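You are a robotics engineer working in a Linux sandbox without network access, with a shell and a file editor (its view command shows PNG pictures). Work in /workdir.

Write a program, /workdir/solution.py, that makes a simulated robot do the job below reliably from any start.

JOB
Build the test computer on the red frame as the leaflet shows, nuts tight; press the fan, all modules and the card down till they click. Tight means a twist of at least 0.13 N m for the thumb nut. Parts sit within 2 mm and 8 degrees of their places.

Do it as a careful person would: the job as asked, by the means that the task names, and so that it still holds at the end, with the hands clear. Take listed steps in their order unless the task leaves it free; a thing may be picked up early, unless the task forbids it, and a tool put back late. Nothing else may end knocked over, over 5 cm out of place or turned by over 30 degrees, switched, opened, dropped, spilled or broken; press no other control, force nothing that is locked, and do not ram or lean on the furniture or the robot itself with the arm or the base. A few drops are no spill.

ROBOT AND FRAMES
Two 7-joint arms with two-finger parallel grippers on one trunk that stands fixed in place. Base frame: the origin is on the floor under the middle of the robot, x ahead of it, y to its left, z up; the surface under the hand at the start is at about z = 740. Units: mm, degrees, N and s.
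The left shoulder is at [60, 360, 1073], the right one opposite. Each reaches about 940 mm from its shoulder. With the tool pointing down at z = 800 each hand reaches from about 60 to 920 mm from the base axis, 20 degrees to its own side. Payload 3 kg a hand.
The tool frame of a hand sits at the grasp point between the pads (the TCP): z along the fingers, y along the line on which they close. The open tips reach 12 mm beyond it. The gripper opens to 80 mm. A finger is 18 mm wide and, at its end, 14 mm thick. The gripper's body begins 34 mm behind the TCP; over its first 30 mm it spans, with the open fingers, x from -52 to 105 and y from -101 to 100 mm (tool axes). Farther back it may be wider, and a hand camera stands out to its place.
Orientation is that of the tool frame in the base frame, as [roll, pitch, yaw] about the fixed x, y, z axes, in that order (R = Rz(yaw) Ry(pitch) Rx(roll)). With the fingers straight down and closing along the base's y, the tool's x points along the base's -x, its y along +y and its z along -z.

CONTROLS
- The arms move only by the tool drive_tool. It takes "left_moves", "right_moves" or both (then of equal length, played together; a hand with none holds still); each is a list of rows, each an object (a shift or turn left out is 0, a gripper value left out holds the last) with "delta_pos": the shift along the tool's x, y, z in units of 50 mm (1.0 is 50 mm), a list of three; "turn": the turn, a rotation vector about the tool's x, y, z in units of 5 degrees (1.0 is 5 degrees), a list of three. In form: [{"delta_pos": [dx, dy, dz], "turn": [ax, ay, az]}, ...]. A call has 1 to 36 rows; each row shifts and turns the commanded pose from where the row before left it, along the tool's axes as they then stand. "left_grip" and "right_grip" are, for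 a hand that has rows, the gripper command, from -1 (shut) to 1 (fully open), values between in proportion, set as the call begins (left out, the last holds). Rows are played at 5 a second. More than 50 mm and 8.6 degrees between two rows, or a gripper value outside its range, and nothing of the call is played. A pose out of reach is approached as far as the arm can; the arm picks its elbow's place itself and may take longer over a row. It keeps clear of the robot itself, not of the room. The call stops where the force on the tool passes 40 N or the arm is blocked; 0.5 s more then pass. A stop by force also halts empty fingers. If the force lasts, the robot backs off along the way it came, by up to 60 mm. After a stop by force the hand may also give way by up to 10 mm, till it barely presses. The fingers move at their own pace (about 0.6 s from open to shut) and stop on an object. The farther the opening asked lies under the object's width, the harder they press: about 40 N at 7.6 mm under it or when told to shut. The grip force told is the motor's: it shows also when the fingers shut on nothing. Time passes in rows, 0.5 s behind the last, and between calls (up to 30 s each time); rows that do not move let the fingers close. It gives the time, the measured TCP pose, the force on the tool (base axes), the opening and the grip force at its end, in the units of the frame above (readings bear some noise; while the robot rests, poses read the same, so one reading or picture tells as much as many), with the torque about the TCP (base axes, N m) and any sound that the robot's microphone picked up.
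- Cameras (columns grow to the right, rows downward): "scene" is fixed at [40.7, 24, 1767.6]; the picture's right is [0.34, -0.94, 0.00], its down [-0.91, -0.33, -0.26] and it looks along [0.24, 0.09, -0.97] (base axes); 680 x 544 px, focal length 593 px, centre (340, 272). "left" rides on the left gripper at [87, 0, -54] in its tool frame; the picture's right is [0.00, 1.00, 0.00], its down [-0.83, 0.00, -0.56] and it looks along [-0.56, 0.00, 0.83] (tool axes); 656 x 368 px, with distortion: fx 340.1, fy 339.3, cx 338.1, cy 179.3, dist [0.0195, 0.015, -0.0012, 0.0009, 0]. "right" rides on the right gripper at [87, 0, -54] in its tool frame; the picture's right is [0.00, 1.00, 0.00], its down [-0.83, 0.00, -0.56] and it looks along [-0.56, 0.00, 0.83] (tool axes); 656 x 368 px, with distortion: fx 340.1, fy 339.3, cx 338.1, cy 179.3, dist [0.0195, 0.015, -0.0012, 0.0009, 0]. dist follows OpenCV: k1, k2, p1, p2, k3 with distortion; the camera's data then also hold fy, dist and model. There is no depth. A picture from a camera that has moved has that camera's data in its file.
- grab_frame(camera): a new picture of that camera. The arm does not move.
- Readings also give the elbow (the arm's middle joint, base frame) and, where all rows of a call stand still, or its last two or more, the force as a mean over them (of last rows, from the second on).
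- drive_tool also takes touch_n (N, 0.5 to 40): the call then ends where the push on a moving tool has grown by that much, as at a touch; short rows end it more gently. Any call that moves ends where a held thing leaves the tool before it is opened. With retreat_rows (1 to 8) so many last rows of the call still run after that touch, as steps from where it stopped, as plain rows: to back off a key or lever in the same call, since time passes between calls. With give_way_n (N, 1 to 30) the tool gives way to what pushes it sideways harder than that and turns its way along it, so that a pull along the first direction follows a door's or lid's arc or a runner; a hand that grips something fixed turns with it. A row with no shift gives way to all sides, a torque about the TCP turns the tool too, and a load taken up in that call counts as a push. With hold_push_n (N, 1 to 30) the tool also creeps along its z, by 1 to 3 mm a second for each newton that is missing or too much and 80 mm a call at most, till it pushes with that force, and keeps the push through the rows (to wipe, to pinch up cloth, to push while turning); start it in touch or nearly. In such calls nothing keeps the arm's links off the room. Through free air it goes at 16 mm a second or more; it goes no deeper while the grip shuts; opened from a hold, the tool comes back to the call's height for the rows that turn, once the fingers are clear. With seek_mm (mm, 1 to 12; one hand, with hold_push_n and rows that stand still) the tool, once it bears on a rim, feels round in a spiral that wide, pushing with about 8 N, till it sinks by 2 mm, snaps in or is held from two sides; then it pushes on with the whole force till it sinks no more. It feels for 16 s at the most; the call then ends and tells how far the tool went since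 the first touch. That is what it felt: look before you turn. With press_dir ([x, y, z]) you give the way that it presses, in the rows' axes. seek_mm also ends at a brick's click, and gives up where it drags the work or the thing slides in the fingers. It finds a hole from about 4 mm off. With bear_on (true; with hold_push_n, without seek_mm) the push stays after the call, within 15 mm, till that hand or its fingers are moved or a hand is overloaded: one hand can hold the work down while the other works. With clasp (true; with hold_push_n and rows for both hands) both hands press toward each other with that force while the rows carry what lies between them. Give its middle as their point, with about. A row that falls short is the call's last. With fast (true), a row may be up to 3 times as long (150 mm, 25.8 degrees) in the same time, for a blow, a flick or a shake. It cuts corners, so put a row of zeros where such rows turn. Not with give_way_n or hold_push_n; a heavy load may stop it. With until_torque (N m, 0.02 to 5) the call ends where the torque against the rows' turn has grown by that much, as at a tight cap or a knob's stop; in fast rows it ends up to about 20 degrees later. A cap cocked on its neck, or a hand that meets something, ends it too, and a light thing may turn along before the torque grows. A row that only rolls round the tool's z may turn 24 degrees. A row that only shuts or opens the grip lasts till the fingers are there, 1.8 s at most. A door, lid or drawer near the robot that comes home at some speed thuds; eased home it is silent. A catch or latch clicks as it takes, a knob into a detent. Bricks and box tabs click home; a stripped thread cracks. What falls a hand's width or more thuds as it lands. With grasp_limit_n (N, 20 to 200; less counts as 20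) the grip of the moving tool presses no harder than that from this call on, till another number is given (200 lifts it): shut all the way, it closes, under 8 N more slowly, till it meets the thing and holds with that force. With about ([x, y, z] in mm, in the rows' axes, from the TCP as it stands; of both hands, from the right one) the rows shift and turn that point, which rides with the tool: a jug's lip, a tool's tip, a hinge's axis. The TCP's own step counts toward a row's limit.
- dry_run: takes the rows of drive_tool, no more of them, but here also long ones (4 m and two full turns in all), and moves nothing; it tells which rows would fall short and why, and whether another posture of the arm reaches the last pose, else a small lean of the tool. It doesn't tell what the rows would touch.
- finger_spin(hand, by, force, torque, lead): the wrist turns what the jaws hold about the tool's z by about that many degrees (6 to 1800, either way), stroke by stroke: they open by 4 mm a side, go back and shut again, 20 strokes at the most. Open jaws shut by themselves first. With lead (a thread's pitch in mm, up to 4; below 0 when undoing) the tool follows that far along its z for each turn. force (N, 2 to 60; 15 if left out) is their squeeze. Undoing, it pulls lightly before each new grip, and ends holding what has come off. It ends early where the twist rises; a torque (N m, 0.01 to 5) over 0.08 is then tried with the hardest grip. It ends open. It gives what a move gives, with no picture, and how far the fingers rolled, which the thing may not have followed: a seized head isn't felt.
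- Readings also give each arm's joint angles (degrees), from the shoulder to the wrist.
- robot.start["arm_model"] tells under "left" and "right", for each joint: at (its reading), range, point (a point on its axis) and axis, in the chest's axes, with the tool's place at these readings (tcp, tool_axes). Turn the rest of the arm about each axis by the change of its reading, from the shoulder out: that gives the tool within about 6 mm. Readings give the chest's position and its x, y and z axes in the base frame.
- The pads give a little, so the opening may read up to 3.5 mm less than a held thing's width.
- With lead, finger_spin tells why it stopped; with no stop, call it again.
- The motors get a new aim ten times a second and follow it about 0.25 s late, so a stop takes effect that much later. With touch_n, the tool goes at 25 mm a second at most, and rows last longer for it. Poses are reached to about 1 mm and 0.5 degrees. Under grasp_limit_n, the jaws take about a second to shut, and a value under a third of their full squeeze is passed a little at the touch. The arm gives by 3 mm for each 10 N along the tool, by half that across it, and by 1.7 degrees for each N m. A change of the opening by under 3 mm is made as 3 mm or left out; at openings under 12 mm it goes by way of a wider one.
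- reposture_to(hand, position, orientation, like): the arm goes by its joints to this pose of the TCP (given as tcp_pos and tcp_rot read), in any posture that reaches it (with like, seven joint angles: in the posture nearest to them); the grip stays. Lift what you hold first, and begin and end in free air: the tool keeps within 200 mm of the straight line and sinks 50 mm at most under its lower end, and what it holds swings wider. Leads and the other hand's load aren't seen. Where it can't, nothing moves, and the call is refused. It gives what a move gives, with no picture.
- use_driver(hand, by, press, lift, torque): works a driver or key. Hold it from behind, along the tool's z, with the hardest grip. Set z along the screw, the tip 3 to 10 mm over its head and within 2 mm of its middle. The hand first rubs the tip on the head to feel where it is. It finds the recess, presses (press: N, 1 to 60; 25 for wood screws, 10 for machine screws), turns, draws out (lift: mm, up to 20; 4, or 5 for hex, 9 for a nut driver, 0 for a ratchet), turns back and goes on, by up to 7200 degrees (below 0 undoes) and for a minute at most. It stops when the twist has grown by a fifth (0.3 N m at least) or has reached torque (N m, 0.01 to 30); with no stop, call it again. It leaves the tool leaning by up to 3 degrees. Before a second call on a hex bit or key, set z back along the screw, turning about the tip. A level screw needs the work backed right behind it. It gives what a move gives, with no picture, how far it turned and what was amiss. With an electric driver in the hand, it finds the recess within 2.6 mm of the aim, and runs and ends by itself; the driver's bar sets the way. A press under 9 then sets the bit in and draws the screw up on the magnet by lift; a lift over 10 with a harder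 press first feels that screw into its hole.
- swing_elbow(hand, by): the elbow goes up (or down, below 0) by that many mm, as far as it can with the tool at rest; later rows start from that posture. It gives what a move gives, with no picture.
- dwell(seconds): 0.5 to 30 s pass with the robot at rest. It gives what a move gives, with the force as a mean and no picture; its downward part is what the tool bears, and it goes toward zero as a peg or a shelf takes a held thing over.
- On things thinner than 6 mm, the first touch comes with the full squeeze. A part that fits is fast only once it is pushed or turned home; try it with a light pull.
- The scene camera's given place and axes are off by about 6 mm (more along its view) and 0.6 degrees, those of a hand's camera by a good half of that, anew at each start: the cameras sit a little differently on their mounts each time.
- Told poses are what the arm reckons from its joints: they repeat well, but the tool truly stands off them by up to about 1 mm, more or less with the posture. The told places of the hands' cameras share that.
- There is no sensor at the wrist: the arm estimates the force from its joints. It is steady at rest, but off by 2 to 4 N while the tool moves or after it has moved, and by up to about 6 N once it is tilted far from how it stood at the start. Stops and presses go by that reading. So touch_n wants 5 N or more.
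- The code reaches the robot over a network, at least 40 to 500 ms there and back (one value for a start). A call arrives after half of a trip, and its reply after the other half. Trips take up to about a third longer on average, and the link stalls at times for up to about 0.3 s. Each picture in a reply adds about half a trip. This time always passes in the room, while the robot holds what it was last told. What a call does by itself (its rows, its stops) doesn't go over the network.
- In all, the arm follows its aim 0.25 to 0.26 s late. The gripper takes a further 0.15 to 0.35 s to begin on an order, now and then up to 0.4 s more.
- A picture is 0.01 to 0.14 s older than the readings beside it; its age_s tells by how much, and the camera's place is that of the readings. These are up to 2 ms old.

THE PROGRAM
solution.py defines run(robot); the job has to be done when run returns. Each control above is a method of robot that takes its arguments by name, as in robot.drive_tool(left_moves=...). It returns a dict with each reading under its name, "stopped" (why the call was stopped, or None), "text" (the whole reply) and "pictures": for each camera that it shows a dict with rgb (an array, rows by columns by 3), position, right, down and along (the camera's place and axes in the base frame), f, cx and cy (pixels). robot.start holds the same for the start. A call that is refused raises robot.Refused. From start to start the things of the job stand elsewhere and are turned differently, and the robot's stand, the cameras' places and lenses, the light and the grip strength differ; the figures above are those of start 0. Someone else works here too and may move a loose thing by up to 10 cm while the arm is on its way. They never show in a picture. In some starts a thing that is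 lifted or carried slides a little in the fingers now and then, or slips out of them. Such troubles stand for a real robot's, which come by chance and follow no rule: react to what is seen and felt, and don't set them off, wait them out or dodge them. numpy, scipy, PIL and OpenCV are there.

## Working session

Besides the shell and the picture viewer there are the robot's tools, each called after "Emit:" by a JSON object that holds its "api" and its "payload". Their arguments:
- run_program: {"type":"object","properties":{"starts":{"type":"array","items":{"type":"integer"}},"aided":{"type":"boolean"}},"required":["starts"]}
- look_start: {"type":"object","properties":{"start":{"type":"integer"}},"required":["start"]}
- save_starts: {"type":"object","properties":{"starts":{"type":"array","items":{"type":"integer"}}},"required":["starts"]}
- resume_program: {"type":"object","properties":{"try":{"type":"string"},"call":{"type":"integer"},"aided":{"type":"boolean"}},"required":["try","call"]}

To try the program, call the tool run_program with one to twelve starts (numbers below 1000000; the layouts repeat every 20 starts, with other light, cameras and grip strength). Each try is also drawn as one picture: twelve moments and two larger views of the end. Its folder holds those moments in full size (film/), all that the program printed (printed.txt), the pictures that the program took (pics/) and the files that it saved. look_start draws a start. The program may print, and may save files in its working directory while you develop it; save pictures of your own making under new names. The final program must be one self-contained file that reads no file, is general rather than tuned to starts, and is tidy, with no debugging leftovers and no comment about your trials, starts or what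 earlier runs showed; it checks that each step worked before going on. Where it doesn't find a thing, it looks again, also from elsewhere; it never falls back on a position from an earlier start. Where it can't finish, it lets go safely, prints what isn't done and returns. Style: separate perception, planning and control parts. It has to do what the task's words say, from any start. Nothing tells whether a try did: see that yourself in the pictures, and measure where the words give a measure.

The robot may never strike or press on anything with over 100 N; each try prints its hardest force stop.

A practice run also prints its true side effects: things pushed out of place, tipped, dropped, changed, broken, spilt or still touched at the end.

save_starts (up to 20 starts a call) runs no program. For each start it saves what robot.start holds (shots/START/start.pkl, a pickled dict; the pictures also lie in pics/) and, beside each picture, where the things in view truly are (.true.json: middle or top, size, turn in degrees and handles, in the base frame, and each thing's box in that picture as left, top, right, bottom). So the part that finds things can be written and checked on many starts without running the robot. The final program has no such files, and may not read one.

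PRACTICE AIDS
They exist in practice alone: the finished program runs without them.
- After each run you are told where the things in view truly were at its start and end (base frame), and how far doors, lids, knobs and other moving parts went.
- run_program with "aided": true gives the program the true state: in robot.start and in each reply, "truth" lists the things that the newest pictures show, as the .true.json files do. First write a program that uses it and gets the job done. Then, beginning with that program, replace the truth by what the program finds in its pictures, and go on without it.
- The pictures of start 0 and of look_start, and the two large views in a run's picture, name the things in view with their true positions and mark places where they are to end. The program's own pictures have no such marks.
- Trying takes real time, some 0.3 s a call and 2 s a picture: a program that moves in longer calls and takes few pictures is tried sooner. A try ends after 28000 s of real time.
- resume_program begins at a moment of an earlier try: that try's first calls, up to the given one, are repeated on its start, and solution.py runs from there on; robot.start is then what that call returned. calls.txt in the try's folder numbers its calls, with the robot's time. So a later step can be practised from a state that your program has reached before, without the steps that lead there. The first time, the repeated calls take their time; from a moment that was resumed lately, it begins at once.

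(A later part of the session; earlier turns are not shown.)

Emit:
{"api": "run_program", "payload": {"starts": [624,625,626,627,628,629,630,631,632,633,634,635], "aided": false}}

```text
start 624: the program ran to its end; ended at 1942 s after 410 calls; force stops 0; side effects: none; picture: runs/064_start624/film.png
truly, at the start (base frame, mm): nylon spacer middle [447.0, 410.0, 754.0], turned 28.0 degrees; nylon spacer middle [459.0, 128.0, 754.0], turned -168.0 degrees; nylon spacer middle [430.0, 157.0, 754.0], turned -119.0 degrees; nylon spacer middle [693.0, 283.0, 754.0], turned -137.0 degrees; blue main board middle [696.0, 480.0, 765.0], turned 89.0 degrees; processor middle [441.0, 460.0, 757.0], turned -85.0 degrees; alloy heat sink middle [375.0, 374.0, 762.0], turned -23.0 degrees; test drive middle [616.0, -132.0, 783.0], turned -90.0 degrees; clock cell middle [566.0, -175.0, 758.0], turned 0.0 degrees; thumb nut middle [583.0, 382.0, 757.0], turned 26.0 degrees; thumb nut middle [448.0, 37.0, 755.0], turned 167.0 degrees; thumb nut middle [708.0, 55.0, 747.0], turned -75.0 degrees; thumb nut middle [373.0, 90.0, 747.0], turned 67.0 degrees; cooler fan middle [512.0, -214.0, 753.0], turned 14.0 degrees; green memory module middle [611.0, -30.0, 764.0], turned 0.0 degrees; green memory module middle [611.0, -76.0, 764.0], turned 0.0 degrees
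truly, at the end (base frame, mm): nylon spacer middle [451.0, 218.0, 764.0], turned 43.0 degrees; nylon spacer middle [479.0, 64.0, 764.0], turned -102.0 degrees; nylon spacer middle [605.0, 247.0, 764.0], turned -116.0 degrees; blue main board middle [542.0, 155.0, 785.0], turned -79.0 degrees; processor middle [441.0, 460.0, 757.0], turned -85.0 degrees; alloy heat sink middle [375.0, 374.0, 762.0], turned -23.0 degrees; test drive middle [616.0, -132.0, 783.0], turned -90.0 degrees; clock cell middle [566.0, -175.0, 758.0], turned 0.0 degrees; thumb nut middle [583.0, 382.0, 757.0], turned 26.0 degrees; thumb nut middle [448.0, 37.0, 755.0], turned 168.0 degrees; thumb nut middle [604.0, 247.0, 779.0], turned -113.0 degrees; thumb nut middle [373.0, 90.0, 747.0], turned 67.0 degrees; cooler fan middle [512.0, -214.0, 753.0], turned 14.0 degrees; green memory module middle [611.0, -30.0, 764.0], turned 0.0 degrees; green memory module middle [611.0, -76.0, 764.0], turned 0.0 degrees; power module middle [423.0, -88.0, 768.0], turned -90.0 degrees
Stopped: the thumb nut does not sit in its seat. Not put in: thumb nut, thumb nut, thumb nut, thumb nut, processor, clock cell, heat sink, fan, memory module, memory module, drive, card, power module.

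start 625: the program ran to its end; ended at 1749 s after 876 calls; force stops 2, the hardest at 40 N; side effects: none; picture: runs/064_start625/film.png
truly, at the start (base frame, mm): nylon spacer middle [399.0, 122.0, 754.0], turned -44.0 degrees; nylon spacer middle [338.0, 243.0, 754.0], turned 6.0 degrees; nylon spacer middle [353.0, 191.0, 754.0], turned -54.0 degrees; nylon spacer middle [339.0, -88.0, 754.0], turned 141.0 degrees; blue main board middle [483.0, 388.0, 772.0], turned -14.0 degrees; processor middle [391.0, 410.0, 758.0], turned -85.0 degrees; alloy heat sink middle [325.0, 81.0, 762.0], turned 28.0 degrees; test drive middle [566.0, -182.0, 783.0], turned -90.0 degrees; clock cell middle [516.0, -225.0, 758.0], turned 0.0 degrees; thumb nut middle [352.0, -212.0, 755.0], turned 94.0 degrees; thumb nut middle [398.0, -26.0, 755.0], turned 109.0 degrees; thumb nut middle [486.0, -161.0, 755.0], turned 164.0 degrees; thumb nut middle [323.0, -245.0, 749.0], turned -94.0 degrees; cooler fan middle [406.0, -214.0, 755.0], turned 97.0 degrees; green memory module middle [561.0, -80.0, 764.0], turned 0.0 degrees; green memory module middle [561.0, -126.0, 764.0], turned 0.0 degrees
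truly, at the end (base frame, mm): blue main board middle [523.0, 131.0, 785.0], turned -90.0 degrees; test drive middle [524.0, 1.0, 793.0], turned -90.0 degrees; thumb nut middle [445.0, 208.0, 779.0], turned 97.0 degrees; thumb nut middle [446.0, 52.0, 779.0], turned 2.0 degrees; power module middle [482.0, 79.0, 793.0], turned -90.0 degrees; network card middle [451.0, 146.0, 799.0], turned -90.0 degrees; yellow duster middle [535.0, -464.0, 762.0], its own corners [[588.0, -409.0, 741.0], [633.0, -494.0, 743.0], [503.0, -432.0, 792.0], [483.0, -389.0, 741.0]], 20% lying open

start 626: the program ran to its end; ended at 3292 s after 952 calls; force stops 1, the hardest at 40 N; side effects: none; picture: runs/064_start626/film.png
truly, at the start (base frame, mm): nylon spacer middle [422.0, 153.0, 754.0], turned 45.0 degrees; nylon spacer middle [450.0, 383.0, 746.0], turned -5.0 degrees; nylon spacer middle [322.0, 216.0, 746.0], turned -70.0 degrees; nylon spacer middle [401.0, -111.0, 754.0], turned 40.0 degrees; blue main board middle [549.0, 252.0, 770.0], turned -90.0 degrees; processor middle [391.0, 310.0, 757.0], turned -85.0 degrees; alloy heat sink middle [355.0, 85.0, 763.0], turned 25.0 degrees; test drive middle [566.0, -282.0, 783.0], turned -90.0 degrees; clock cell middle [516.0, -325.0, 758.0], turned 0.0 degrees; thumb nut middle [322.0, -294.0, 749.0], turned -103.0 degrees; thumb nut middle [323.0, -48.0, 747.0], turned -51.0 degrees; thumb nut middle [381.0, 168.0, 755.0], turned 143.0 degrees; thumb nut middle [352.0, -135.0, 755.0], turned -147.0 degrees; cooler fan middle [637.0, -345.0, 757.0], turned -5.0 degrees; green memory module middle [561.0, -180.0, 764.0], turned 0.0 degrees; green memory module middle [561.0, -226.0, 764.0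], turned 0.0 degrees
truly, at the end (base frame, mm): nylon spacer middle [613.0, 106.0, 764.0], turned 56.0 degrees; nylon spacer middle [457.0, -50.0, 764.0], turned -12.0 degrees; nylon spacer middle [457.0, 106.0, 764.0], turned -67.0 degrees; blue main board middle [535.0, 28.0, 785.0], turned -90.0 degrees; alloy heat sink middle [530.0, 38.0, 794.0], turned 90.0 degrees; test drive middle [566.0, -282.0, 783.0], turned -90.0 degrees; clock cell middle [491.0, 52.0, 782.0], turned -90.0 degrees; thumb nut middle [457.0, -50.0, 779.0], turned -89.0 degrees; thumb nut middle [457.0, 106.0, 779.0], turned -75.0 degrees; thumb nut middle [613.0, 106.0, 779.0], turned 178.0 degrees; cooler fan middle [530.0, 38.0, 810.0], turned 0.0 degrees; green memory module middle [579.0, 28.0, 788.0], turned -90.0 degrees; green memory module middle [601.0, 27.0, 791.0], turned -90.0 degrees; power module middle [373.0, -238.0, 768.0], turned -90.0 degrees; network card middle [469.0, -312.0, 753.0], turned 103.0 degrees; yellow duster middle [535.0, -564.0, 762.0], its own corners [[588.0, -509.0, 741.0], [633.0, -594.0, 743.0], [503.0, -532.0, 792.0], [483.0, -489.0, 741.0]], 20% lying open
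Stopped: the memory module is out of reach where it lies. Not put in: memory module, drive, card, power module.

start 627: the program ran to its end; ended at 1875 s after 925 calls; force stops 1, the hardest at 42 N; side effects: none; picture: runs/064_start627/film.png
truly, at the start (base frame, mm): nylon spacer middle [340.0, -105.0, 754.0], turned 21.0 degrees; nylon spacer middle [261.0, -132.0, 754.0], turned 140.0 degrees; nylon spacer middle [222.0, -123.0, 746.0], turned 2.0 degrees; nylon spacer middle [268.0, 163.0, 754.0], turned -91.0 degrees; blue main board middle [425.0, 366.0, 769.0], turned -93.0 degrees; processor middle [291.0, 360.0, 757.0], turned -85.0 degrees; alloy heat sink middle [283.0, 245.0, 763.0], turned 2.0 degrees; test drive middle [466.0, -232.0, 783.0], turned -90.0 degrees; clock cell middle [416.0, -275.0, 758.0], turned 0.0 degrees; thumb nut middle [566.0, -20.0, 749.0], turned 102.0 degrees; thumb nut middle [224.0, 32.0, 747.0], turned -38.0 degrees; thumb nut middle [248.0, -257.0, 755.0], turned -95.0 degrees; thumb nut middle [561.0, -313.0, 747.0], turned 158.0 degrees; cooler fan middle [321.0, -266.0, 755.0], turned -86.0 degrees; green memory module middle [461.0, -130.0, 764.0], turned 0.0 degrees; green memory module middle [461.0, -176.0, 764.0], turned 0.0 degrees
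truly, at the end (base frame, mm): nylon spacer middle [349.0, 154.0, 764.0], turned 14.0 degrees; blue main board middle [426.0, 75.0, 785.0], turned -90.0 degrees; alloy heat sink middle [420.0, 85.0, 794.0], turned 90.0 degrees; test drive middle [426.0, -54.0, 793.0], turned -90.0 degrees; clock cell middle [382.0, 100.0, 781.0], turned -91.0 degrees; thumb nut middle [348.0, 154.0, 779.0], turned 52.0 degrees; thumb nut middle [348.0, -2.0, 779.0], turned 4.0 degrees; cooler fan middle [420.0, 85.0, 810.0], turned -90.0 degrees; green memory module middle [470.0, 75.0, 789.0], turned -90.0 degrees; green memory module middle [490.0, 75.0, 790.0], turned -90.0 degrees; network card middle [354.0, 90.0, 799.0], turned -90.0 degrees; yellow duster middle [435.0, -514.0, 762.0], its own corners [[488.0, -458.0, 741.0], [533.0, -544.0, 743.0], [403.0, -482.0, 792.0], [383.0, -439.0, 741.0]], 20% lying open; tube cap middle [611.0, -578.0, 747.0], turned -90.0 degrees; bottle cap middle [611.0, -505.0, 755.0], turned -90.0 degrees; scrap tray middle [626.0, 585.0, 752.0], turned -90.0 degrees; lens brush middle [611.0, -435.0, 783.0], turned -90.0 degrees

start 628: the program ran to its end; ended at 1414 s after 724 calls; force stops 0; side effects: none; picture: runs/064_start628/film.png
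truly, at the start (base frame, mm): nylon spacer middle [280.0, 4.0, 746.0], turned -22.0 degrees; nylon spacer middle [361.0, -29.0, 754.0], turned 167.0 degrees; nylon spacer middle [395.0, 209.0, 754.0], turned -156.0 degrees; nylon spacer middle [287.0, 247.0, 754.0], turned 68.0 degrees; blue main board middle [513.0, 275.0, 770.0], turned 176.0 degrees; processor middle [341.0, 310.0, 757.0], turned -85.0 degrees; alloy heat sink middle [346.0, 222.0, 763.0], turned -93.0 degrees; test drive middle [516.0, -282.0, 783.0], turned -90.0 degrees; clock cell middle [466.0, -325.0, 758.0], turned 0.0 degrees; thumb nut middle [354.0, 21.0, 755.0], turned -157.0 degrees; thumb nut middle [273.0, 67.0, 749.0], turned 94.0 degrees; thumb nut middle [289.0, -348.0, 755.0], turned -16.0 degrees; thumb nut middle [465.0, -371.0, 749.0], turned 7.0 degrees; cooler fan middle [371.0, -316.0, 755.0], turned -86.0 degrees; green memory module middle [511.0, -180.0, 764.0], turned 0.0 degrees; green memory module middle [511.0, -226.0, 764.0], turned 0.0 degrees
truly, at the end (base frame, mm): nylon spacer middle [398.0, -53.0, 764.0], turned -14.0 degrees; blue main board middle [476.0, 26.0, 785.0], turned -90.0 degrees; alloy heat sink middle [469.0, 35.0, 794.0], turned -90.0 degrees; test drive middle [477.0, -104.0, 793.0], turned -90.0 degrees; clock cell middle [432.0, 50.0, 781.0], turned -91.0 degrees; thumb nut middle [398.0, -53.0, 779.0], turned -98.0 degrees; thumb nut middle [397.0, 103.0, 779.0], turned -141.0 degrees; cooler fan middle [469.0, 35.0, 810.0], turned -90.0 degrees; green memory module middle [520.0, 26.0, 789.0], turned -90.0 degrees; green memory module middle [540.0, 26.0, 789.0], turned -90.0 degrees; power module middle [434.0, -27.0, 793.0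], turned -90.0 degrees; network card middle [404.0, 40.0, 799.0], turned -90.0 degrees; yellow duster middle [485.0, -564.0, 762.0], its own corners [[538.0, -508.0, 741.0], [583.0, -594.0, 743.0], [453.0, -532.0, 792.0], [433.0, -489.0, 741.0]], 20% lying open; tube cap middle [661.0, -628.0, 747.0], turned -90.0 degrees; bottle cap middle [661.0, -555.0, 755.0], turned -90.0 degrees; lens brush middle [661.0, -485.0, 783.0], turned -90.0 degrees

start 629: the program ran to its end; ended at 1481 s after 794 calls; force stops 0; side effects: none; picture: runs/064_start629/film.png
truly, at the start (base frame, mm): nylon spacer middle [488.0, 124.0, 754.0], turned 25.0 degrees; nylon spacer middle [503.0, 179.0, 754.0], turned -178.0 degrees; nylon spacer middle [421.0, -20.0, 746.0], turned 38.0 degrees; nylon spacer middle [428.0, 66.0, 746.0], turned 126.0 degrees; blue main board middle [705.0, 448.0, 765.0], turned 94.0 degrees; processor middle [491.0, 410.0, 757.0], turned -85.0 degrees; alloy heat sink middle [565.0, 411.0, 763.0], turned -104.0 degrees; test drive middle [666.0, -182.0, 783.0], turned -90.0 degrees; clock cell middle [616.0, -225.0, 758.0], turned 0.0 degrees; thumb nut middle [421.0, 174.0, 749.0], turned -134.0 degrees; thumb nut middle [535.0, 255.0, 755.0], turned -24.0 degrees; thumb nut middle [493.0, 252.0, 755.0], turned 62.0 degrees; thumb nut middle [505.0, -241.0, 755.0], turned -83.0 degrees; cooler fan middle [429.0, -250.0, 754.0], turned -13.0 degrees; green memory module middle [661.0, -80.0, 764.0], turned 0.0 degrees; green memory module middle [661.0, -126.0, 764.0], turned 0.0 degrees
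truly, at the end (base frame, mm): nylon spacer middle [702.0, 47.0, 764.0], turned 33.0 degrees; nylon spacer middle [547.0, 47.0, 764.0], turned 37.0 degrees; blue main board middle [624.0, 125.0, 785.0], turned -90.0 degrees; alloy heat sink middle [617.0, 135.0, 794.0], turned -90.0 degrees; test drive middle [625.0, -5.0, 793.0], turned -90.0 degrees; clock cell middle [580.0, 149.0, 781.0], turned -90.0 degrees; thumb nut middle [546.0, 46.0, 779.0], turned 180.0 degrees; thumb nut middle [702.0, 48.0, 779.0], turned 57.0 degrees; thumb nut middle [545.0, 202.0, 779.0], turned -83.0 degrees; cooler fan middle [617.0, 135.0, 810.0], turned 0.0 degrees; green memory module middle [668.0, 125.0, 789.0], turned -90.0 degrees; green memory module middle [688.0, 125.0, 789.0], turned -90.0 degrees; power module middle [582.0, 72.0, 793.0], turned -89.0 degrees; network card middle [552.0, 139.0, 799.0], turned -89.0 degrees; yellow duster middle [635.0, -465.0, 762.0], its own corners [[688.0, -409.0, 741.0], [733.0, -494.0, 743.0], [603.0, -432.0, 792.0], [583.0, -389.0, 741.0]], 20% lying open

start 630: the program ran to its end; ended at 1460 s after 735 calls; force stops 0; side effects: none; picture: runs/064_start630/film.png
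truly, at the start (base frame, mm): nylon spacer middle [360.0, -84.0, 754.0], turned 140.0 degrees; nylon spacer middle [274.0, -83.0, 746.0], turned 43.0 degrees; nylon spacer middle [298.0, -21.0, 754.0], turned -115.0 degrees; nylon spacer middle [270.0, 111.0, 746.0], turned 19.0 degrees; blue main board middle [498.0, 304.0, 770.0], turned 93.0 degrees; processor middle [341.0, 310.0, 757.0], turned -85.0 degrees; alloy heat sink middle [346.0, 222.0, 763.0], turned -93.0 degrees; test drive middle [516.0, -282.0, 783.0], turned -90.0 degrees; clock cell middle [466.0, -325.0, 758.0], turned 0.0 degrees; thumb nut middle [274.0, -135.0, 747.0], turned 92.0 degrees; thumb nut middle [291.0, 257.0, 755.0], turned 77.0 degrees; thumb nut middle [368.0, -215.0, 755.0], turned -74.0 degrees; thumb nut middle [328.0, 93.0, 755.0], turned 59.0 degrees; cooler fan middle [337.0, -365.0, 753.0], turned -15.0 degrees; green memory module middle [511.0, -180.0, 764.0], turned 0.0 degrees; green memory module middle [511.0, -226.0, 764.0], turned 0.0 degrees
truly, at the end (base frame, mm): nylon spacer middle [397.0, -49.0, 764.0], turned 34.0 degrees; nylon spacer middle [395.0, 107.0, 764.0], turned 15.0 degrees; blue main board middle [474.0, 30.0, 785.0], turned -89.0 degrees; alloy heat sink middle [468.0, 41.0, 794.0], turned -89.0 degrees; test drive middle [476.0, -100.0, 793.0], turned -90.0 degrees; clock cell middle [430.0, 55.0, 781.0], turned -88.0 degrees; thumb nut middle [397.0, -49.0, 779.0], turned 77.0 degrees; thumb nut middle [396.0, 107.0, 779.0], turned 68.0 degrees; cooler fan middle [468.0, 41.0, 810.0], turned 1.0 degrees; green memory module middle [518.0, 30.0, 789.0], turned -90.0 degrees; green memory module middle [538.0, 31.0, 789.0], turned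 -90.0 degrees; power module middle [433.0, -22.0, 793.0], turned -89.0 degrees; network card middle [402.0, 45.0, 799.0], turned -90.0 degrees; yellow duster middle [485.0, -564.0, 762.0], its own corners [[538.0, -508.0, 741.0], [583.0, -594.0, 743.0], [453.0, -532.0, 792.0], [433.0, -489.0, 741.0]], 20% lying open; tube cap middle [661.0, -628.0, 747.0], turned -90.0 degrees; lens brush middle [661.0, -485.0, 783.0], turned -90.0 degrees

start 631: the program ran to its end; ended at 1675 s after 777 calls; force stops 0; side effects: none; picture: runs/064_start631/film.png
truly, at the start (base frame, mm): nylon spacer middle [354.0, 184.0, 754.0], turned -78.0 degrees; nylon spacer middle [448.0, 304.0, 754.0], turned 39.0 degrees; nylon spacer middle [482.0, 303.0, 754.0], turned -16.0 degrees; nylon spacer middle [287.0, -23.0, 754.0], turned 52.0 degrees; blue main board middle [494.0, 444.0, 770.0], turned -178.0 degrees; processor middle [341.0, 460.0, 757.0], turned -85.0 degrees; alloy heat sink middle [295.0, 103.0, 763.0], turned -140.0 degrees; test drive middle [516.0, -132.0, 783.0], turned -90.0 degrees; clock cell middle [466.0, -175.0, 758.0], turned 0.0 degrees; thumb nut middle [268.0, -210.0, 749.0], turned -57.0 degrees; thumb nut middle [409.0, -115.0, 755.0], turned -177.0 degrees; thumb nut middle [296.0, 16.0, 755.0], turned -173.0 degrees; thumb nut middle [402.0, -2.0, 755.0], turned 159.0 degrees; cooler fan middle [352.0, -214.0, 753.0], turned -71.0 degrees; green memory module middle [511.0, -30.0, 764.0], turned 0.0 degrees; green memory module middle [511.0, -76.0, 764.0], turned 0.0 degrees
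truly, at the end (base frame, mm): nylon spacer middle [396.0, 255.0, 764.0], turned 50.0 degrees; nylon spacer middle [552.0, 255.0, 764.0], turned -16.0 degrees; blue main board middle [474.0, 177.0, 785.0], turned -90.0 degrees; alloy heat sink middle [468.0, 186.0, 794.0], turned -90.0 degrees; test drive middle [475.0, 47.0, 793.0], turned -90.0 degrees; clock cell middle [430.0, 201.0, 781.0], turned -88.0 degrees; thumb nut middle [396.0, 99.0, 779.0], turned 69.0 degrees; thumb nut middle [552.0, 99.0, 779.0], turned 127.0 degrees; thumb nut middle [396.0, 255.0, 779.0], turned 167.0 degrees; thumb nut middle [552.0, 255.0, 779.0], turned 127.0 degrees; cooler fan middle [468.0, 186.0, 810.0], turned -90.0 degrees; green memory module middle [518.0, 177.0, 789.0], turned -90.0 degrees; green memory module middle [538.0, 177.0, 789.0], turned -90.0 degrees; power module middle [432.0, 125.0, 793.0], turned -89.0 degrees; network card middle [402.0, 191.0, 799.0], turned -89.0 degrees; yellow duster middle [485.0, -414.0, 762.0], its own corners [[538.0, -358.0, 741.0], [583.0, -444.0, 743.0], [453.0, -382.0, 792.0], [433.0, -339.0, 741.0]], 20% lying open

start 632: the program ran to its end; ended at 1587 s after 774 calls; force stops 0; side effects: none; picture: runs/064_start632/film.png
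truly, at the start (base frame, mm): nylon spacer middle [303.0, -155.0, 754.0], turned -7.0 degrees; nylon spacer middle [542.0, 28.0, 754.0], turned 2.0 degrees; nylon spacer middle [222.0, 173.0, 746.0], turned 175.0 degrees; nylon spacer middle [434.0, 96.0, 754.0], turned 31.0 degrees; blue main board middle [487.0, 246.0, 770.0], turned 2.0 degrees; processor middle [291.0, 260.0, 757.0], turned -85.0 degrees; alloy heat sink middle [310.0, 188.0, 763.0], turned -7.0 degrees; test drive middle [466.0, -332.0, 783.0], turned -90.0 degrees; clock cell middle [416.0, -375.0, 758.0], turned 0.0 degrees; thumb nut middle [288.0, -189.0, 755.0], turned -163.0 degrees; thumb nut middle [366.0, -290.0, 755.0], turned -178.0 degrees; thumb nut middle [305.0, 86.0, 755.0], turned 148.0 degrees; thumb nut middle [340.0, -202.0, 755.0], turned 116.0 degrees; cooler fan middle [349.0, -349.0, 755.0], turned 169.0 degrees; green memory module middle [461.0, -230.0, 764.0], turned 0.0 degrees; green memory module middle [461.0, -276.0, 764.0], turned 0.0 degrees
truly, at the end (base frame, mm): nylon spacer middle [348.0, -101.0, 764.0], turned 163.0 degrees; blue main board middle [425.0, -23.0, 785.0], turned -90.0 degrees; alloy heat sink middle [419.0, -14.0, 794.0], turned -90.0 degrees; test drive middle [426.0, -153.0, 793.0], turned -90.0 degrees; clock cell middle [381.0, 0.0, 782.0], turned -89.0 degrees; thumb nut middle [347.0, 55.0, 779.0], turned 169.0 degrees; thumb nut middle [347.0, -101.0, 779.0], turned -172.0 degrees; thumb nut middle [503.0, -101.0, 779.0], turned 151.0 degrees; cooler fan middle [419.0, -14.0, 810.0], turned -180.0 degrees; green memory module middle [469.0, -23.0, 789.0], turned -90.0 degrees; green memory module middle [489.0, -24.0, 788.0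], turned -90.0 degrees; power module middle [383.0, -75.0, 793.0], turned -90.0 degrees; network card middle [353.0, -8.0, 799.0], turned -90.0 degrees; yellow duster middle [435.0, -614.0, 762.0], its own corners [[488.0, -558.0, 741.0], [533.0, -644.0, 743.0], [403.0, -582.0, 792.0], [383.0, -539.0, 741.0]], 20% lying open; lens brush middle [611.0, -535.0, 783.0], turned -90.0 degrees; bottle cap middle [611.0, -605.0, 755.0], turned -90.0 degrees

start 633: the program ran to its end; ended at 1515 s after 706 calls; force stops 1, the hardest at 40 N; side effects: none; picture: runs/064_start633/film.png
truly, at the start (base frame, mm): nylon spacer middle [299.0, -31.0, 754.0], turned -9.0 degrees; nylon spacer middle [544.0, 193.0, 754.0], turned -14.0 degrees; nylon spacer middle [361.0, 21.0, 754.0], turned 122.0 degrees; nylon spacer middle [394.0, 96.0, 754.0], turned -96.0 degrees; blue main board middle [453.0, 340.0, 763.0], turned 84.0 degrees; processor middle [341.0, 260.0, 757.0], turned -85.0 degrees; alloy heat sink middle [306.0, 191.0, 763.0], turned 14.0 degrees; test drive middle [516.0, -332.0, 783.0], turned -90.0 degrees; clock cell middle [466.0, -375.0, 758.0], turned 0.0 degrees; thumb nut middle [291.0, 253.0, 755.0], turned 53.0 degrees; thumb nut middle [293.0, -92.0, 755.0], turned -136.0 degrees; thumb nut middle [421.0, -229.0, 755.0], turned -174.0 degrees; thumb nut middle [339.0, 93.0, 755.0], turned 129.0 degrees; cooler fan middle [404.0, -387.0, 755.0], turned -86.0 degrees; green memory module middle [511.0, -230.0, 764.0], turned 0.0 degrees; green memory module middle [511.0, -276.0, 764.0], turned 0.0 degrees
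truly, at the end (base frame, mm): nylon spacer middle [397.0, 57.0, 764.0], turned 4.0 degrees; nylon spacer middle [398.0, -99.0, 764.0], turned -97.0 degrees; blue main board middle [475.0, -20.0, 785.0], turned -90.0 degrees; alloy heat sink middle [469.0, -10.0, 794.0], turned 90.0 degrees; test drive middle [476.0, -151.0, 793.0], turned -90.0 degrees; clock cell middle [431.0, 4.0, 781.0], turned -91.0 degrees; thumb nut middle [398.0, -99.0, 779.0], turned 47.0 degrees; thumb nut middle [397.0, 57.0, 779.0], turned -141.0 degrees; thumb nut middle [554.0, -98.0, 779.0], turned 112.0 degrees; cooler fan middle [469.0, -10.0, 810.0], turned -90.0 degrees; green memory module middle [519.0, -20.0, 790.0], turned -90.0 degrees; green memory module middle [539.0, -20.0, 789.0], turned -90.0 degrees; power module middle [434.0, -73.0, 793.0], turned -90.0 degrees; network card middle [403.0, -6.0, 799.0], turned -90.0 degrees; yellow duster middle [485.0, -614.0, 762.0], its own corners [[538.0, -558.0, 741.0], [583.0, -644.0, 743.0], [453.0, -582.0, 792.0], [433.0, -539.0, 741.0]], 20% lying open; lens brush middle [661.0, -535.0, 783.0], turned -90.0 degrees

start 634: the program ran to its end; ended at 1647 s after 790 calls; force stops 1, the hardest at 40 N; side effects: none; picture: runs/064_start634/film.png
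truly, at the start (base frame, mm): nylon spacer middle [354.0, 19.0, 754.0], turned -148.0 degrees; nylon spacer middle [611.0, 75.0, 746.0], turned -175.0 degrees; nylon spacer middle [357.0, -136.0, 754.0], turned -179.0 degrees; nylon spacer middle [350.0, 86.0, 754.0], turned -84.0 degrees; blue main board middle [515.0, 339.0, 770.0], turned 2.0 degrees; processor middle [341.0, 410.0, 757.0], turned -85.0 degrees; alloy heat sink middle [346.0, 322.0, 763.0], turned -93.0 degrees; test drive middle [516.0, -182.0, 783.0], turned -90.0 degrees; clock cell middle [466.0, -225.0, 758.0], turned 0.0 degrees; thumb nut middle [273.0, 37.0, 749.0], turned 92.0 degrees; thumb nut middle [271.0, 180.0, 749.0], turned 94.0 degrees; thumb nut middle [272.0, -262.0, 747.0], turned 81.0 degrees; thumb nut middle [331.0, 224.0, 755.0], turned -82.0 degrees; cooler fan middle [371.0, -216.0, 755.0], turned -86.0 degrees; green memory module middle [511.0, -80.0, 764.0], turned 0.0 degrees; green memory module middle [511.0, -126.0, 764.0], turned 0.0 degrees
truly, at the end (base frame, mm): nylon spacer middle [397.0, 48.0, 764.0], turned -174.0 degrees; blue main board middle [476.0, 125.0, 785.0], turned -90.0 degrees; alloy heat sink middle [469.0, 136.0, 794.0], turned -90.0 degrees; test drive middle [475.0, -4.0, 793.0], turned -90.0 degrees; clock cell middle [432.0, 150.0, 781.0], turned -88.0 degrees; thumb nut middle [397.0, 204.0, 779.0], turned -150.0 degrees; thumb nut middle [397.0, 48.0, 779.0], turned -111.0 degrees; cooler fan middle [469.0, 136.0, 810.0], turned -90.0 degrees; green memory module middle [520.0, 125.0, 789.0], turned -90.0 degrees; power module middle [433.0, 73.0, 793.0], turned -90.0 degrees; network card middle [404.0, 141.0, 799.0], turned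 -90.0 degrees; yellow duster middle [485.0, -464.0, 762.0], its own corners [[538.0, -408.0, 741.0], [583.0, -494.0, 743.0], [453.0, -432.0, 792.0], [433.0, -389.0, 741.0]], 20% lying open; tube cap middle [661.0, -528.0, 747.0], turned -90.0 degrees; scrap tray middle [676.0, 635.0, 752.0], turned -90.0 degrees

start 635: the program ran to its end; ended at 1696 s after 819 calls; force stops 1, the hardest at 41 N; side effects: none; picture: runs/064_start635/film.png
truly, at the start (base frame, mm): nylon spacer middle [251.0, 31.0, 754.0], turned -163.0 degrees; nylon spacer middle [573.0, 131.0, 746.0], turned 30.0 degrees; nylon spacer middle [311.0, 101.0, 754.0], turned -114.0 degrees; nylon spacer middle [242.0, 392.0, 754.0], turned 137.0 degrees; blue main board middle [501.0, 437.0, 769.0], turned -170.0 degrees; processor middle [291.0, 410.0, 757.0], turned -85.0 degrees; alloy heat sink middle [281.0, 305.0, 763.0], turned -102.0 degrees; test drive middle [466.0, -182.0, 783.0], turned -90.0 degrees; clock cell middle [416.0, -225.0, 758.0], turned 0.0 degrees; thumb nut middle [217.0, -171.0, 747.0], turned 105.0 degrees; thumb nut middle [392.0, -156.0, 755.0], turned -88.0 degrees; thumb nut middle [222.0, -240.0, 747.0], turned -111.0 degrees; thumb nut middle [245.0, -70.0, 755.0], turned 146.0 degrees; cooler fan middle [333.0, -214.0, 755.0], turned 61.0 degrees; green memory module middle [461.0, -80.0, 764.0], turned 0.0 degrees; green memory module middle [461.0, -126.0, 764.0], turned 0.0 degrees
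truly, at the end (base frame, mm): nylon spacer middle [345.0, 51.0, 764.0], turned 64.0 degrees; blue main board middle [424.0, 128.0, 785.0], turned -91.0 degrees; alloy heat sink middle [417.0, 138.0, 794.0], turned 89.0 degrees; test drive middle [423.0, -2.0, 793.0], turned -91.0 degrees; clock cell middle [380.0, 152.0, 781.0], turned -91.0 degrees; thumb nut middle [345.0, 51.0, 779.0], turned 96.0 degrees; thumb nut middle [501.0, 49.0, 779.0], turned -89.0 degrees; thumb nut middle [347.0, 207.0, 779.0], turned -112.0 degrees; thumb nut middle [503.0, 205.0, 779.0], turned 167.0 degrees; cooler fan middle [417.0, 138.0, 810.0], turned 89.0 degrees; green memory module middle [468.0, 127.0, 789.0], turned -91.0 degrees; green memory module middle [488.0, 127.0, 788.0], turned -91.0 degrees; power module middle [381.0, 76.0, 793.0], turned -90.0 degrees; network card middle [352.0, 144.0, 799.0], turned -91.0 degrees; yellow duster middle [435.0, -464.0, 762.0], its own corners [[488.0, -408.0, 741.0], [533.0, -494.0, 743.0], [403.0, -432.0, 792.0], [383.0, -389.0, 741.0]], 20% lying open; tube cap middle [611.0, -528.0, 747.0], turned -90.0 degrees
```

```bash
cd /workdir; wc -l runs/064_start624/calls.txt runs/064_start626/calls.txt; sed -n 150,412p runs/064_start624/calls.txt | awk '{printf "%s:%s:%s ", $1,$2,substr($4,1,6)}' | fold -w 220
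```

```text
  410 runs/064_start624/calls.txt
  952 runs/064_start626/calls.txt
 1362 total
150:304.1:drive_ 151:305.9:drive_ 152:307.1:drive_ 153:307.4:grab_f 154:311.0:drive_ 155:317.0:repost 156:318.4:drive_ 157:318.7:grab_f 158:322.7:drive_ 159:323.0:grab_f 160:325.3:drive_ 161:326.5:drive_ 162:327.7:drive_
 163:329.2:drive_ 164:331.2:drive_ 165:332.6:drive_ 166:334.6:repost 167:335.9:drive_ 168:336.1:grab_f 169:337.6:drive_ 170:340.5:repost 171:340.8:grab_f 172:351.6:repost 173:353.5:drive_ 174:353.8:grab_f 175:358.1:drive
_ 176:358.4:grab_f 177:359.9:drive_ 178:361.9:drive_ 179:363.3:drive_ 180:365.3:drive_ 181:367.4:drive_ 182:367.7:grab_f 183:371.7:drive_ 184:372.0:grab_f 185:375.1:drive_ 186:377.7:drive_ 187:379.1:drive_ 188:381.1:driv
e_ 189:384.6:finger 190:386.9:finger 191:389.2:finger 192:391.1:drive_ 193:392.2:drive_ 194:395.0:drive_ 195:397.8:repost 196:399.2:drive_ 197:399.5:grab_f 198:402.0:drive_ 199:404.5:drive_ 200:406.3:drive_ 201:407.5:dri
ve_ 202:409.0:drive_ 203:410.4:drive_ 204:412.1:drive_ 205:428.6:finger 206:430.9:finger 207:433.2:finger 208:435.1:drive_ 209:436.4:drive_ 210:439.5:drive_ 211:441.5:repost 212:442.9:drive_ 213:443.2:grab_f 214:445.9:dr
ive_ 215:448.5:drive_ 216:450.3:drive_ 217:451.5:drive_ 218:452.7:drive_ 219:453.9:drive_ 220:455.3:drive_ 221:457.0:drive_ 222:458.8:drive_ 223:527.7:finger 224:589.6:finger 225:650.9:finger 226:652.6:drive_ 227:653.8:d
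rive_ 228:656.5:drive_ 229:663.9:repost 230:665.3:drive_ 231:665.6:grab_f 232:667.7:drive_ 233:670.3:drive_ 234:672.3:drive_ 235:673.7:drive_ 236:675.1:drive_ 237:677.4:drive_ 238:680.9:finger 239:683.2:finger 240:685.5:
finger 241:687.4:drive_ 242:688.5:drive_ 243:691.6:drive_ 244:694.4:repost 245:695.8:drive_ 246:696.1:grab_f 247:698.9:drive_ 248:701.4:drive_ 249:703.3:drive_ 250:704.5:drive_ 251:706.0:drive_ 252:707.7:drive_ 253:709.5
:drive_ 254:773.7:finger 255:835.3:finger 256:896.8:finger 257:898.6:drive_ 258:899.8:drive_ 259:902.7:drive_ 260:910.2:repost 261:911.6:drive_ 262:911.9:grab_f 263:914.1:drive_ 264:916.6:drive_ 265:918.5:drive_ 266:919.
9:drive_ 267:921.6:drive_ 268:923.8:drive_ 269:927.4:finger 270:929.7:finger 271:932.0:finger 272:933.7:drive_ 273:935.0:drive_ 274:938.0:drive_ 275:940.7:repost 276:942.1:drive_ 277:942.4:grab_f 278:945.1:drive_ 279:947
.7:drive_ 280:949.6:drive_ 281:950.8:drive_ 282:952.2:drive_ 283:953.6:drive_ 284:955.5:drive_ 285:1019.6:finger 286:1081.5:finger 287:1142.5:finger 288:1144.3:drive_ 289:1145.5:drive_ 290:1148.6:drive_ 291:1156.3:repost
 292:1157.7:drive_ 293:1158.0:grab_f 294:1160.3:drive_ 295:1162.8:drive_ 296:1164.9:drive_ 297:1166.1:drive_ 298:1167.2:drive_ 299:1168.4:drive_ 300:1169.8:drive_ 301:1171.2:drive_ 302:1173.7:drive_ 303:1177.2:finger 304
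:1179.5:finger 305:1181.8:finger 306:1183.7:drive_ 307:1185.0:drive_ 308:1188.1:drive_ 309:1190.7:repost 310:1192.1:drive_ 311:1192.4:grab_f 312:1195.1:drive_ 313:1197.8:drive_ 314:1199.8:drive_ 315:1201.0:drive_ 316:120
2.3:drive_ 317:1203.5:drive_ 318:1204.8:drive_ 319:1206.2:drive_ 320:1208.0:drive_ 321:1273.7:finger 322:1346.2:finger 323:1352.4:finger 324:1355.7:drive_ 325:1358.1:repost 326:1359.5:drive_ 327:1359.7:grab_f 328:1362.4:
drive_ 329:1364.9:drive_ 330:1366.8:drive_ 331:1368.2:drive_ 332:1369.6:drive_ 333:1371.5:drive_ 334:1436.0:finger 335:1497.5:finger 336:1559.1:finger 337:1560.9:drive_ 338:1562.1:drive_ 339:1564.9:drive_ 340:1572.5:repo
st 341:1574.0:drive_ 342:1574.5:grab_f 343:1576.6:drive_ 344:1579.1:drive_ 345:1581.2:drive_ 346:1582.8:drive_ 347:1584.5:drive_ 348:1586.9:drive_ 349:1590.4:finger 350:1592.8:finger 351:1595.2:finger 352:1597.0:drive_ 3
53:1598.2:drive_ 354:1601.2:drive_ 355:1603.8:repost 356:1605.2:drive_ 357:1605.5:grab_f 358:1608.1:drive_ 359:1610.7:drive_ 360:1612.8:drive_ 361:1614.2:drive_ 362:1616.0:drive_ 363:1617.5:drive_ 364:1684.5:finger 365:1
745.5:finger 366:1807.5:finger 367:1809.3:drive_ 368:1810.5:drive_ 369:1813.5:drive_ 370:1821.3:repost 371:1822.7:drive_ 372:1823.0:grab_f 373:1825.1:drive_ 374:1827.7:drive_ 375:1829.5:drive_ 376:1830.9:drive_ 377:1832.
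3:drive_ 378:1834.7:drive_ 379:1838.2:finger 380:1840.5:finger 381:1842.8:finger 382:1844.7:drive_ 383:1845.8:drive_ 384:1848.8:drive_ 385:1851.3:repost 386:1852.7:drive_ 387:1853.0:grab_f 388:1855.5:drive_ 389:1858.0:dr
ive_ 390:1859.8:drive_ 391:1861.1:drive_ 392:1862.5:drive_ 393:1864.1:drive_ 394:1908.4:finger 395:1914.6:finger 396:1917.0:finger 397:1918.8:drive_ 398:1920.0:drive_ 399:1923.0:drive_ 400:1923.3:grab_f 401:1925.5:drive_
 402:1927.8:repost 403:1929.7:drive_ 404:1930.0:grab_f 405:1932.5:drive_ 406:1934.8:repost 407:1936.2:drive_ 408:1936.5:grab_f 409:1939.4:drive_ 410:1942.1:repost 
```

View /workdir/runs/064_start624/film.png

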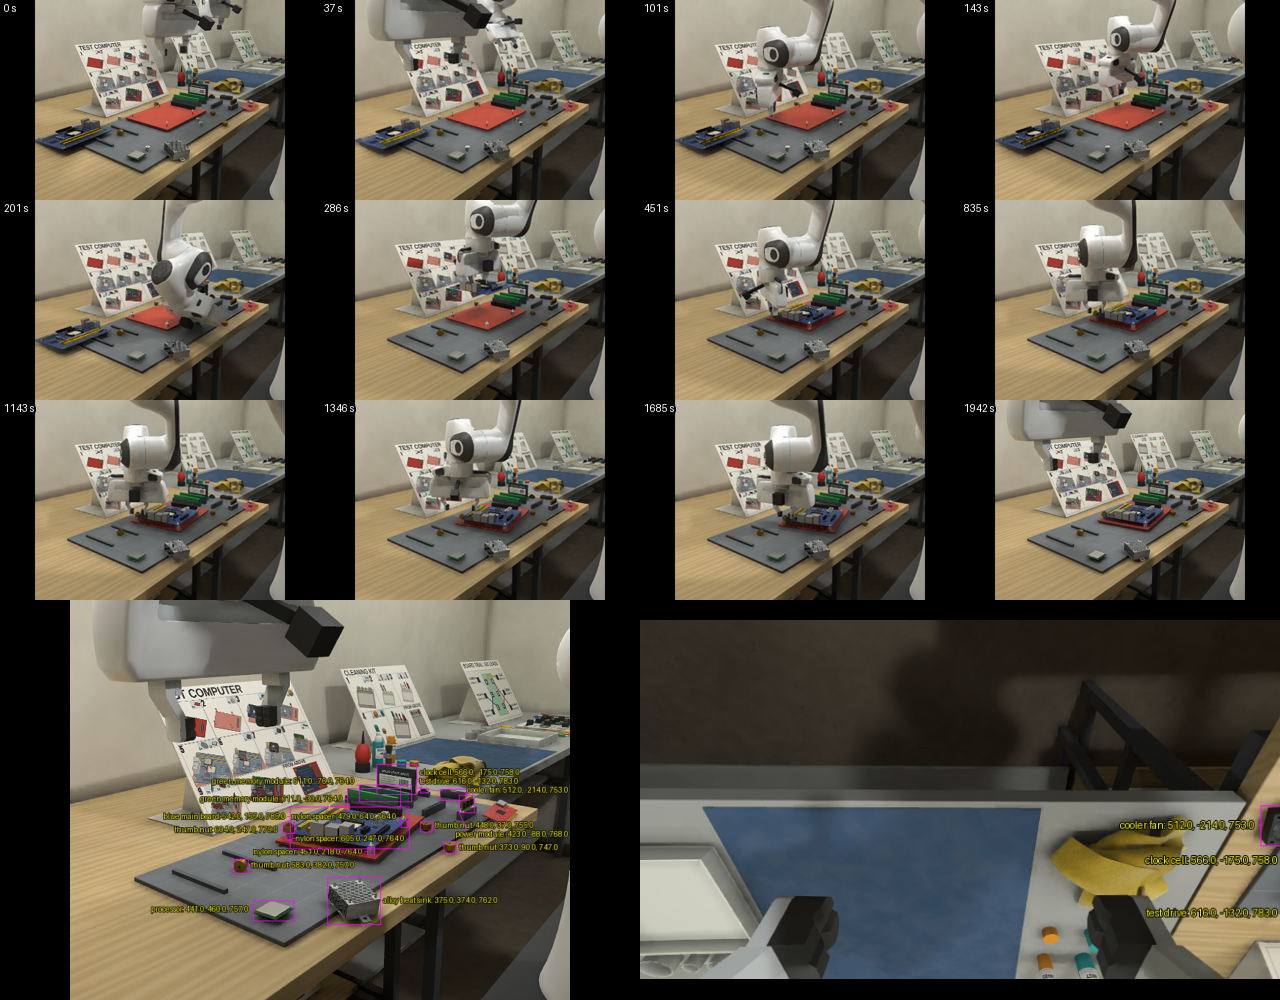

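View /workdir/runs/064_start626/film.png

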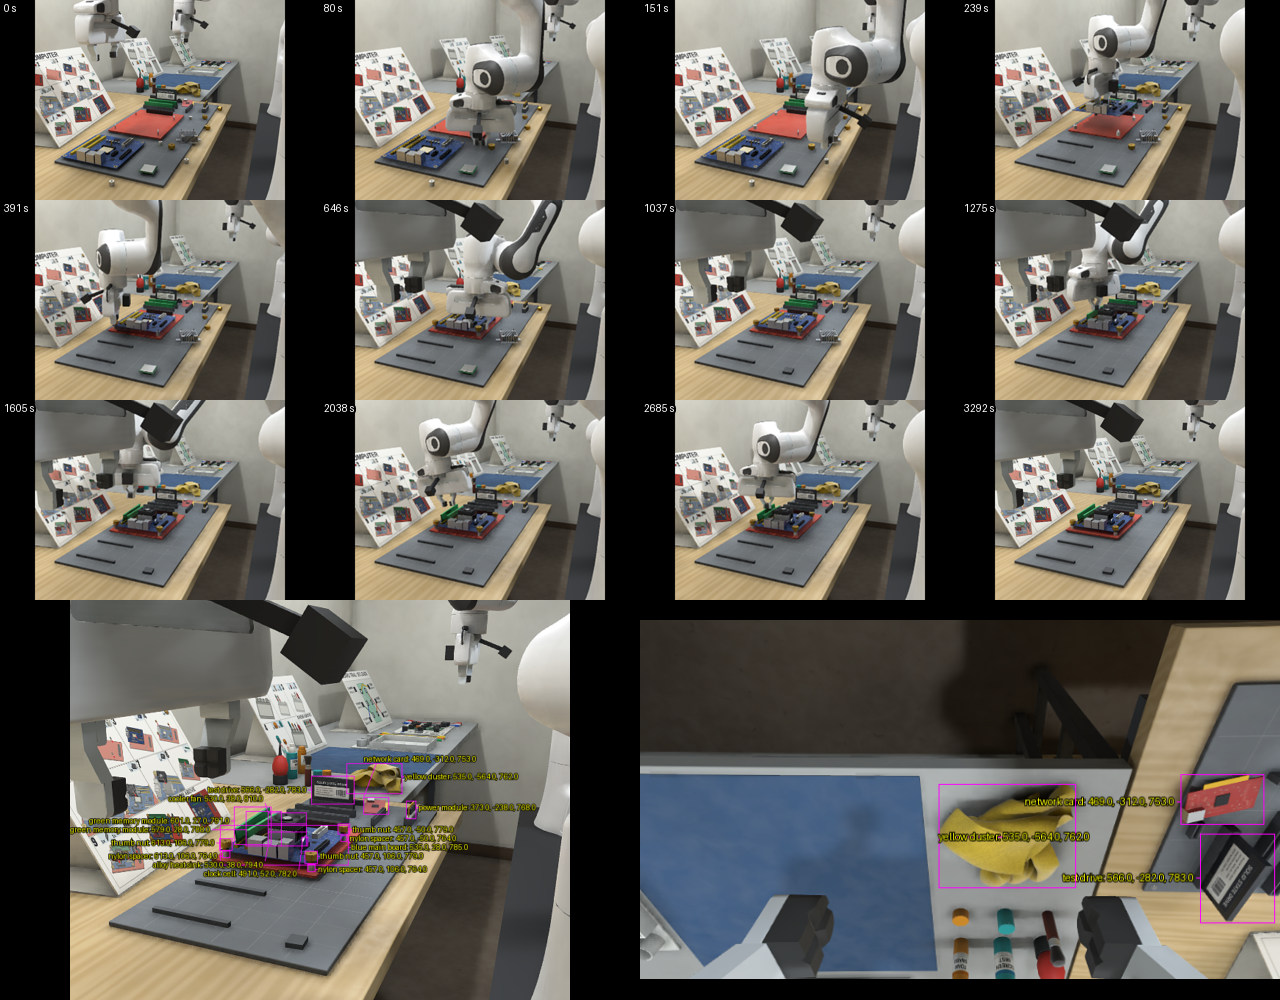

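```bash
cd /workdir; cat > /tmp/pics.py <<'EOF'
import sys,glob,os,cv2,numpy as np
d='/workdir/runs/'+sys.argv[1]
grabs=[int(l.split()[0]) for l in open(d+'/calls.txt') if l.strip().endswith('grab_frame')]
pics=sorted((f for f in glob.glob(d+'/pics/*.png') if not os.path.basename(f).startswith('000')),key=lambda f:int(os.path.basename(f).split('_')[0]))
print(len(grabs),len(pics))
ims=[]
for c in map(int,sys.argv[3:]):
    im=cv2.imread(pics[grabs.index(c)]);cv2.putText(im,str(c),(5,20),0,0.7,(0,255,255),2);ims.append(im)
if len(ims)%2: ims.append(ims[0]*0)
cv2.imwrite(sys.argv[2],np.vstack([np.hstack(ims[i:i+2]) for i in range(0,len(ims),2)]))
EOF
python3 /tmp/pics.py 064_start624 /tmp/m1.png 171 176 182 184 197 213 231 246; sed -n 560,800p runs/064_start626/calls.txt | awk '{printf "%s:%d:%s ", $1,$2,substr($4,1,2)}' | fold -w 220
```

```text
65 65
560:1351:gr 561:1372:re 562:1372:gr 563:1375:re 564:1375:gr 565:1407:re 566:1407:gr 567:1409:re 568:1410:gr 569:1412:re 570:1412:gr 571:1445:re 572:1449:re 573:1450:dr 574:1452:dr 575:1455:dr 576:1459:dr 577:1462:dr 578:
1463:dr 579:1466:re 580:1467:dr 581:1467:gr 582:1470:re 583:1470:gr 584:1489:re 585:1489:gr 586:1491:re 587:1492:gr 588:1524:re 589:1524:gr 590:1529:re 591:1529:gr 592:1532:re 593:1532:gr 594:1551:re 595:1554:re 596:1555
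:gr 597:1557:re 598:1557:gr 599:1559:re 600:1559:gr 601:1591:re 602:1593:dr 603:1596:dr 604:1598:dr 605:1602:dr 606:1605:dr 607:1606:dr 608:1609:re 609:1611:dr 610:1611:gr 611:1614:re 612:1614:gr 613:1634:re 614:1634:gr 
615:1637:re 616:1637:gr 617:1669:dr 618:1670:gr 619:1672:re 620:1672:gr 621:1674:dr 622:1674:gr 623:1707:re 624:1711:re 625:1713:dr 626:1716:dr 627:1718:dr 628:1720:dr 629:1723:dr 630:1724:dr 631:1730:re 632:1731:dr 633:
1731:gr 634:1733:re 635:1734:gr 636:1751:re 637:1751:gr 638:1753:re 639:1754:gr 640:1786:re 641:1786:gr 642:1789:re 643:1790:gr 644:1792:re 645:1792:gr 646:1825:re 647:1826:dr 648:1829:dr 649:1831:dr 650:1833:dr 651:1836
:dr 652:1838:dr 653:1840:re 654:1841:dr 655:1842:gr 656:1845:re 657:1845:gr 658:1878:re 659:1881:re 660:1883:dr 661:1883:gr 662:1886:dr 663:1886:gr 664:1887:dr 665:1889:dr 666:1890:dr 667:1892:dr 668:1894:dr 669:1895:dr 
670:1898:re 671:1900:dr 672:1900:gr 673:1902:re 674:1903:gr 675:1934:dr 676:1935:gr 677:1937:re 678:1937:gr 679:1939:re 680:1940:gr 681:1973:re 682:1977:re 683:1978:dr 684:1981:dr 685:1982:dr 686:1988:dr 687:1991:dr 688:
1992:dr 689:1997:re 690:1999:dr 691:1999:gr 692:2002:re 693:2002:gr 694:2034:dr 695:2034:gr 696:2037:dr 697:2038:gr 698:2040:dr 699:2041:dr 700:2043:dr 701:2044:dr 702:2045:dr 703:2048:re 704:2049:dr 705:2050:gr 706:2052
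:re 707:2052:gr 708:2073:re 709:2074:gr 710:2076:re 711:2076:gr 712:2102:re 713:2102:gr 714:2105:re 715:2105:gr 716:2133:re 717:2133:gr 718:2136:re 719:2136:gr 720:2157:re 721:2157:gr 722:2159:re 723:2160:gr 724:2186:re 
725:2187:gr 726:2190:re 727:2190:gr 728:2193:re 729:2193:gr 730:2212:re 731:2215:re 732:2215:gr 733:2218:re 734:2218:gr 735:2220:re 736:2220:gr 737:2244:re 738:2247:re 739:2249:dr 740:2249:gr 741:2257:dr 742:2260:re 743:
2262:dr 744:2262:gr 745:2265:re 746:2265:gr 747:2283:re 748:2283:gr 749:2285:re 750:2286:gr 751:2308:re 752:2308:gr 753:2310:re 754:2311:gr 755:2339:re 756:2340:dr 757:2340:gr 758:2342:dr 759:2345:re 760:2345:gr 761:2347
:re 762:2348:gr 763:2366:re 764:2369:re 765:2370:gr 766:2372:re 767:2373:gr 768:2376:re 769:2376:gr 770:2409:re 771:2413:re 772:2414:dr 773:2417:dr 774:2420:dr 775:2421:dr 776:2424:re 777:2426:dr 778:2426:gr 779:2429:re 
780:2429:gr 781:2461:re 782:2462:gr 783:2465:re 784:2466:gr 785:2468:re 786:2468:gr 787:2484:re 788:2487:re 789:2488:gr 790:2490:re 791:2490:gr 792:2492:re 793:2492:gr 794:2515:dr 795:2515:gr 796:2522:dr 797:2525:re 798:
2527:dr 799:2527:gr 800:2530:re 
```

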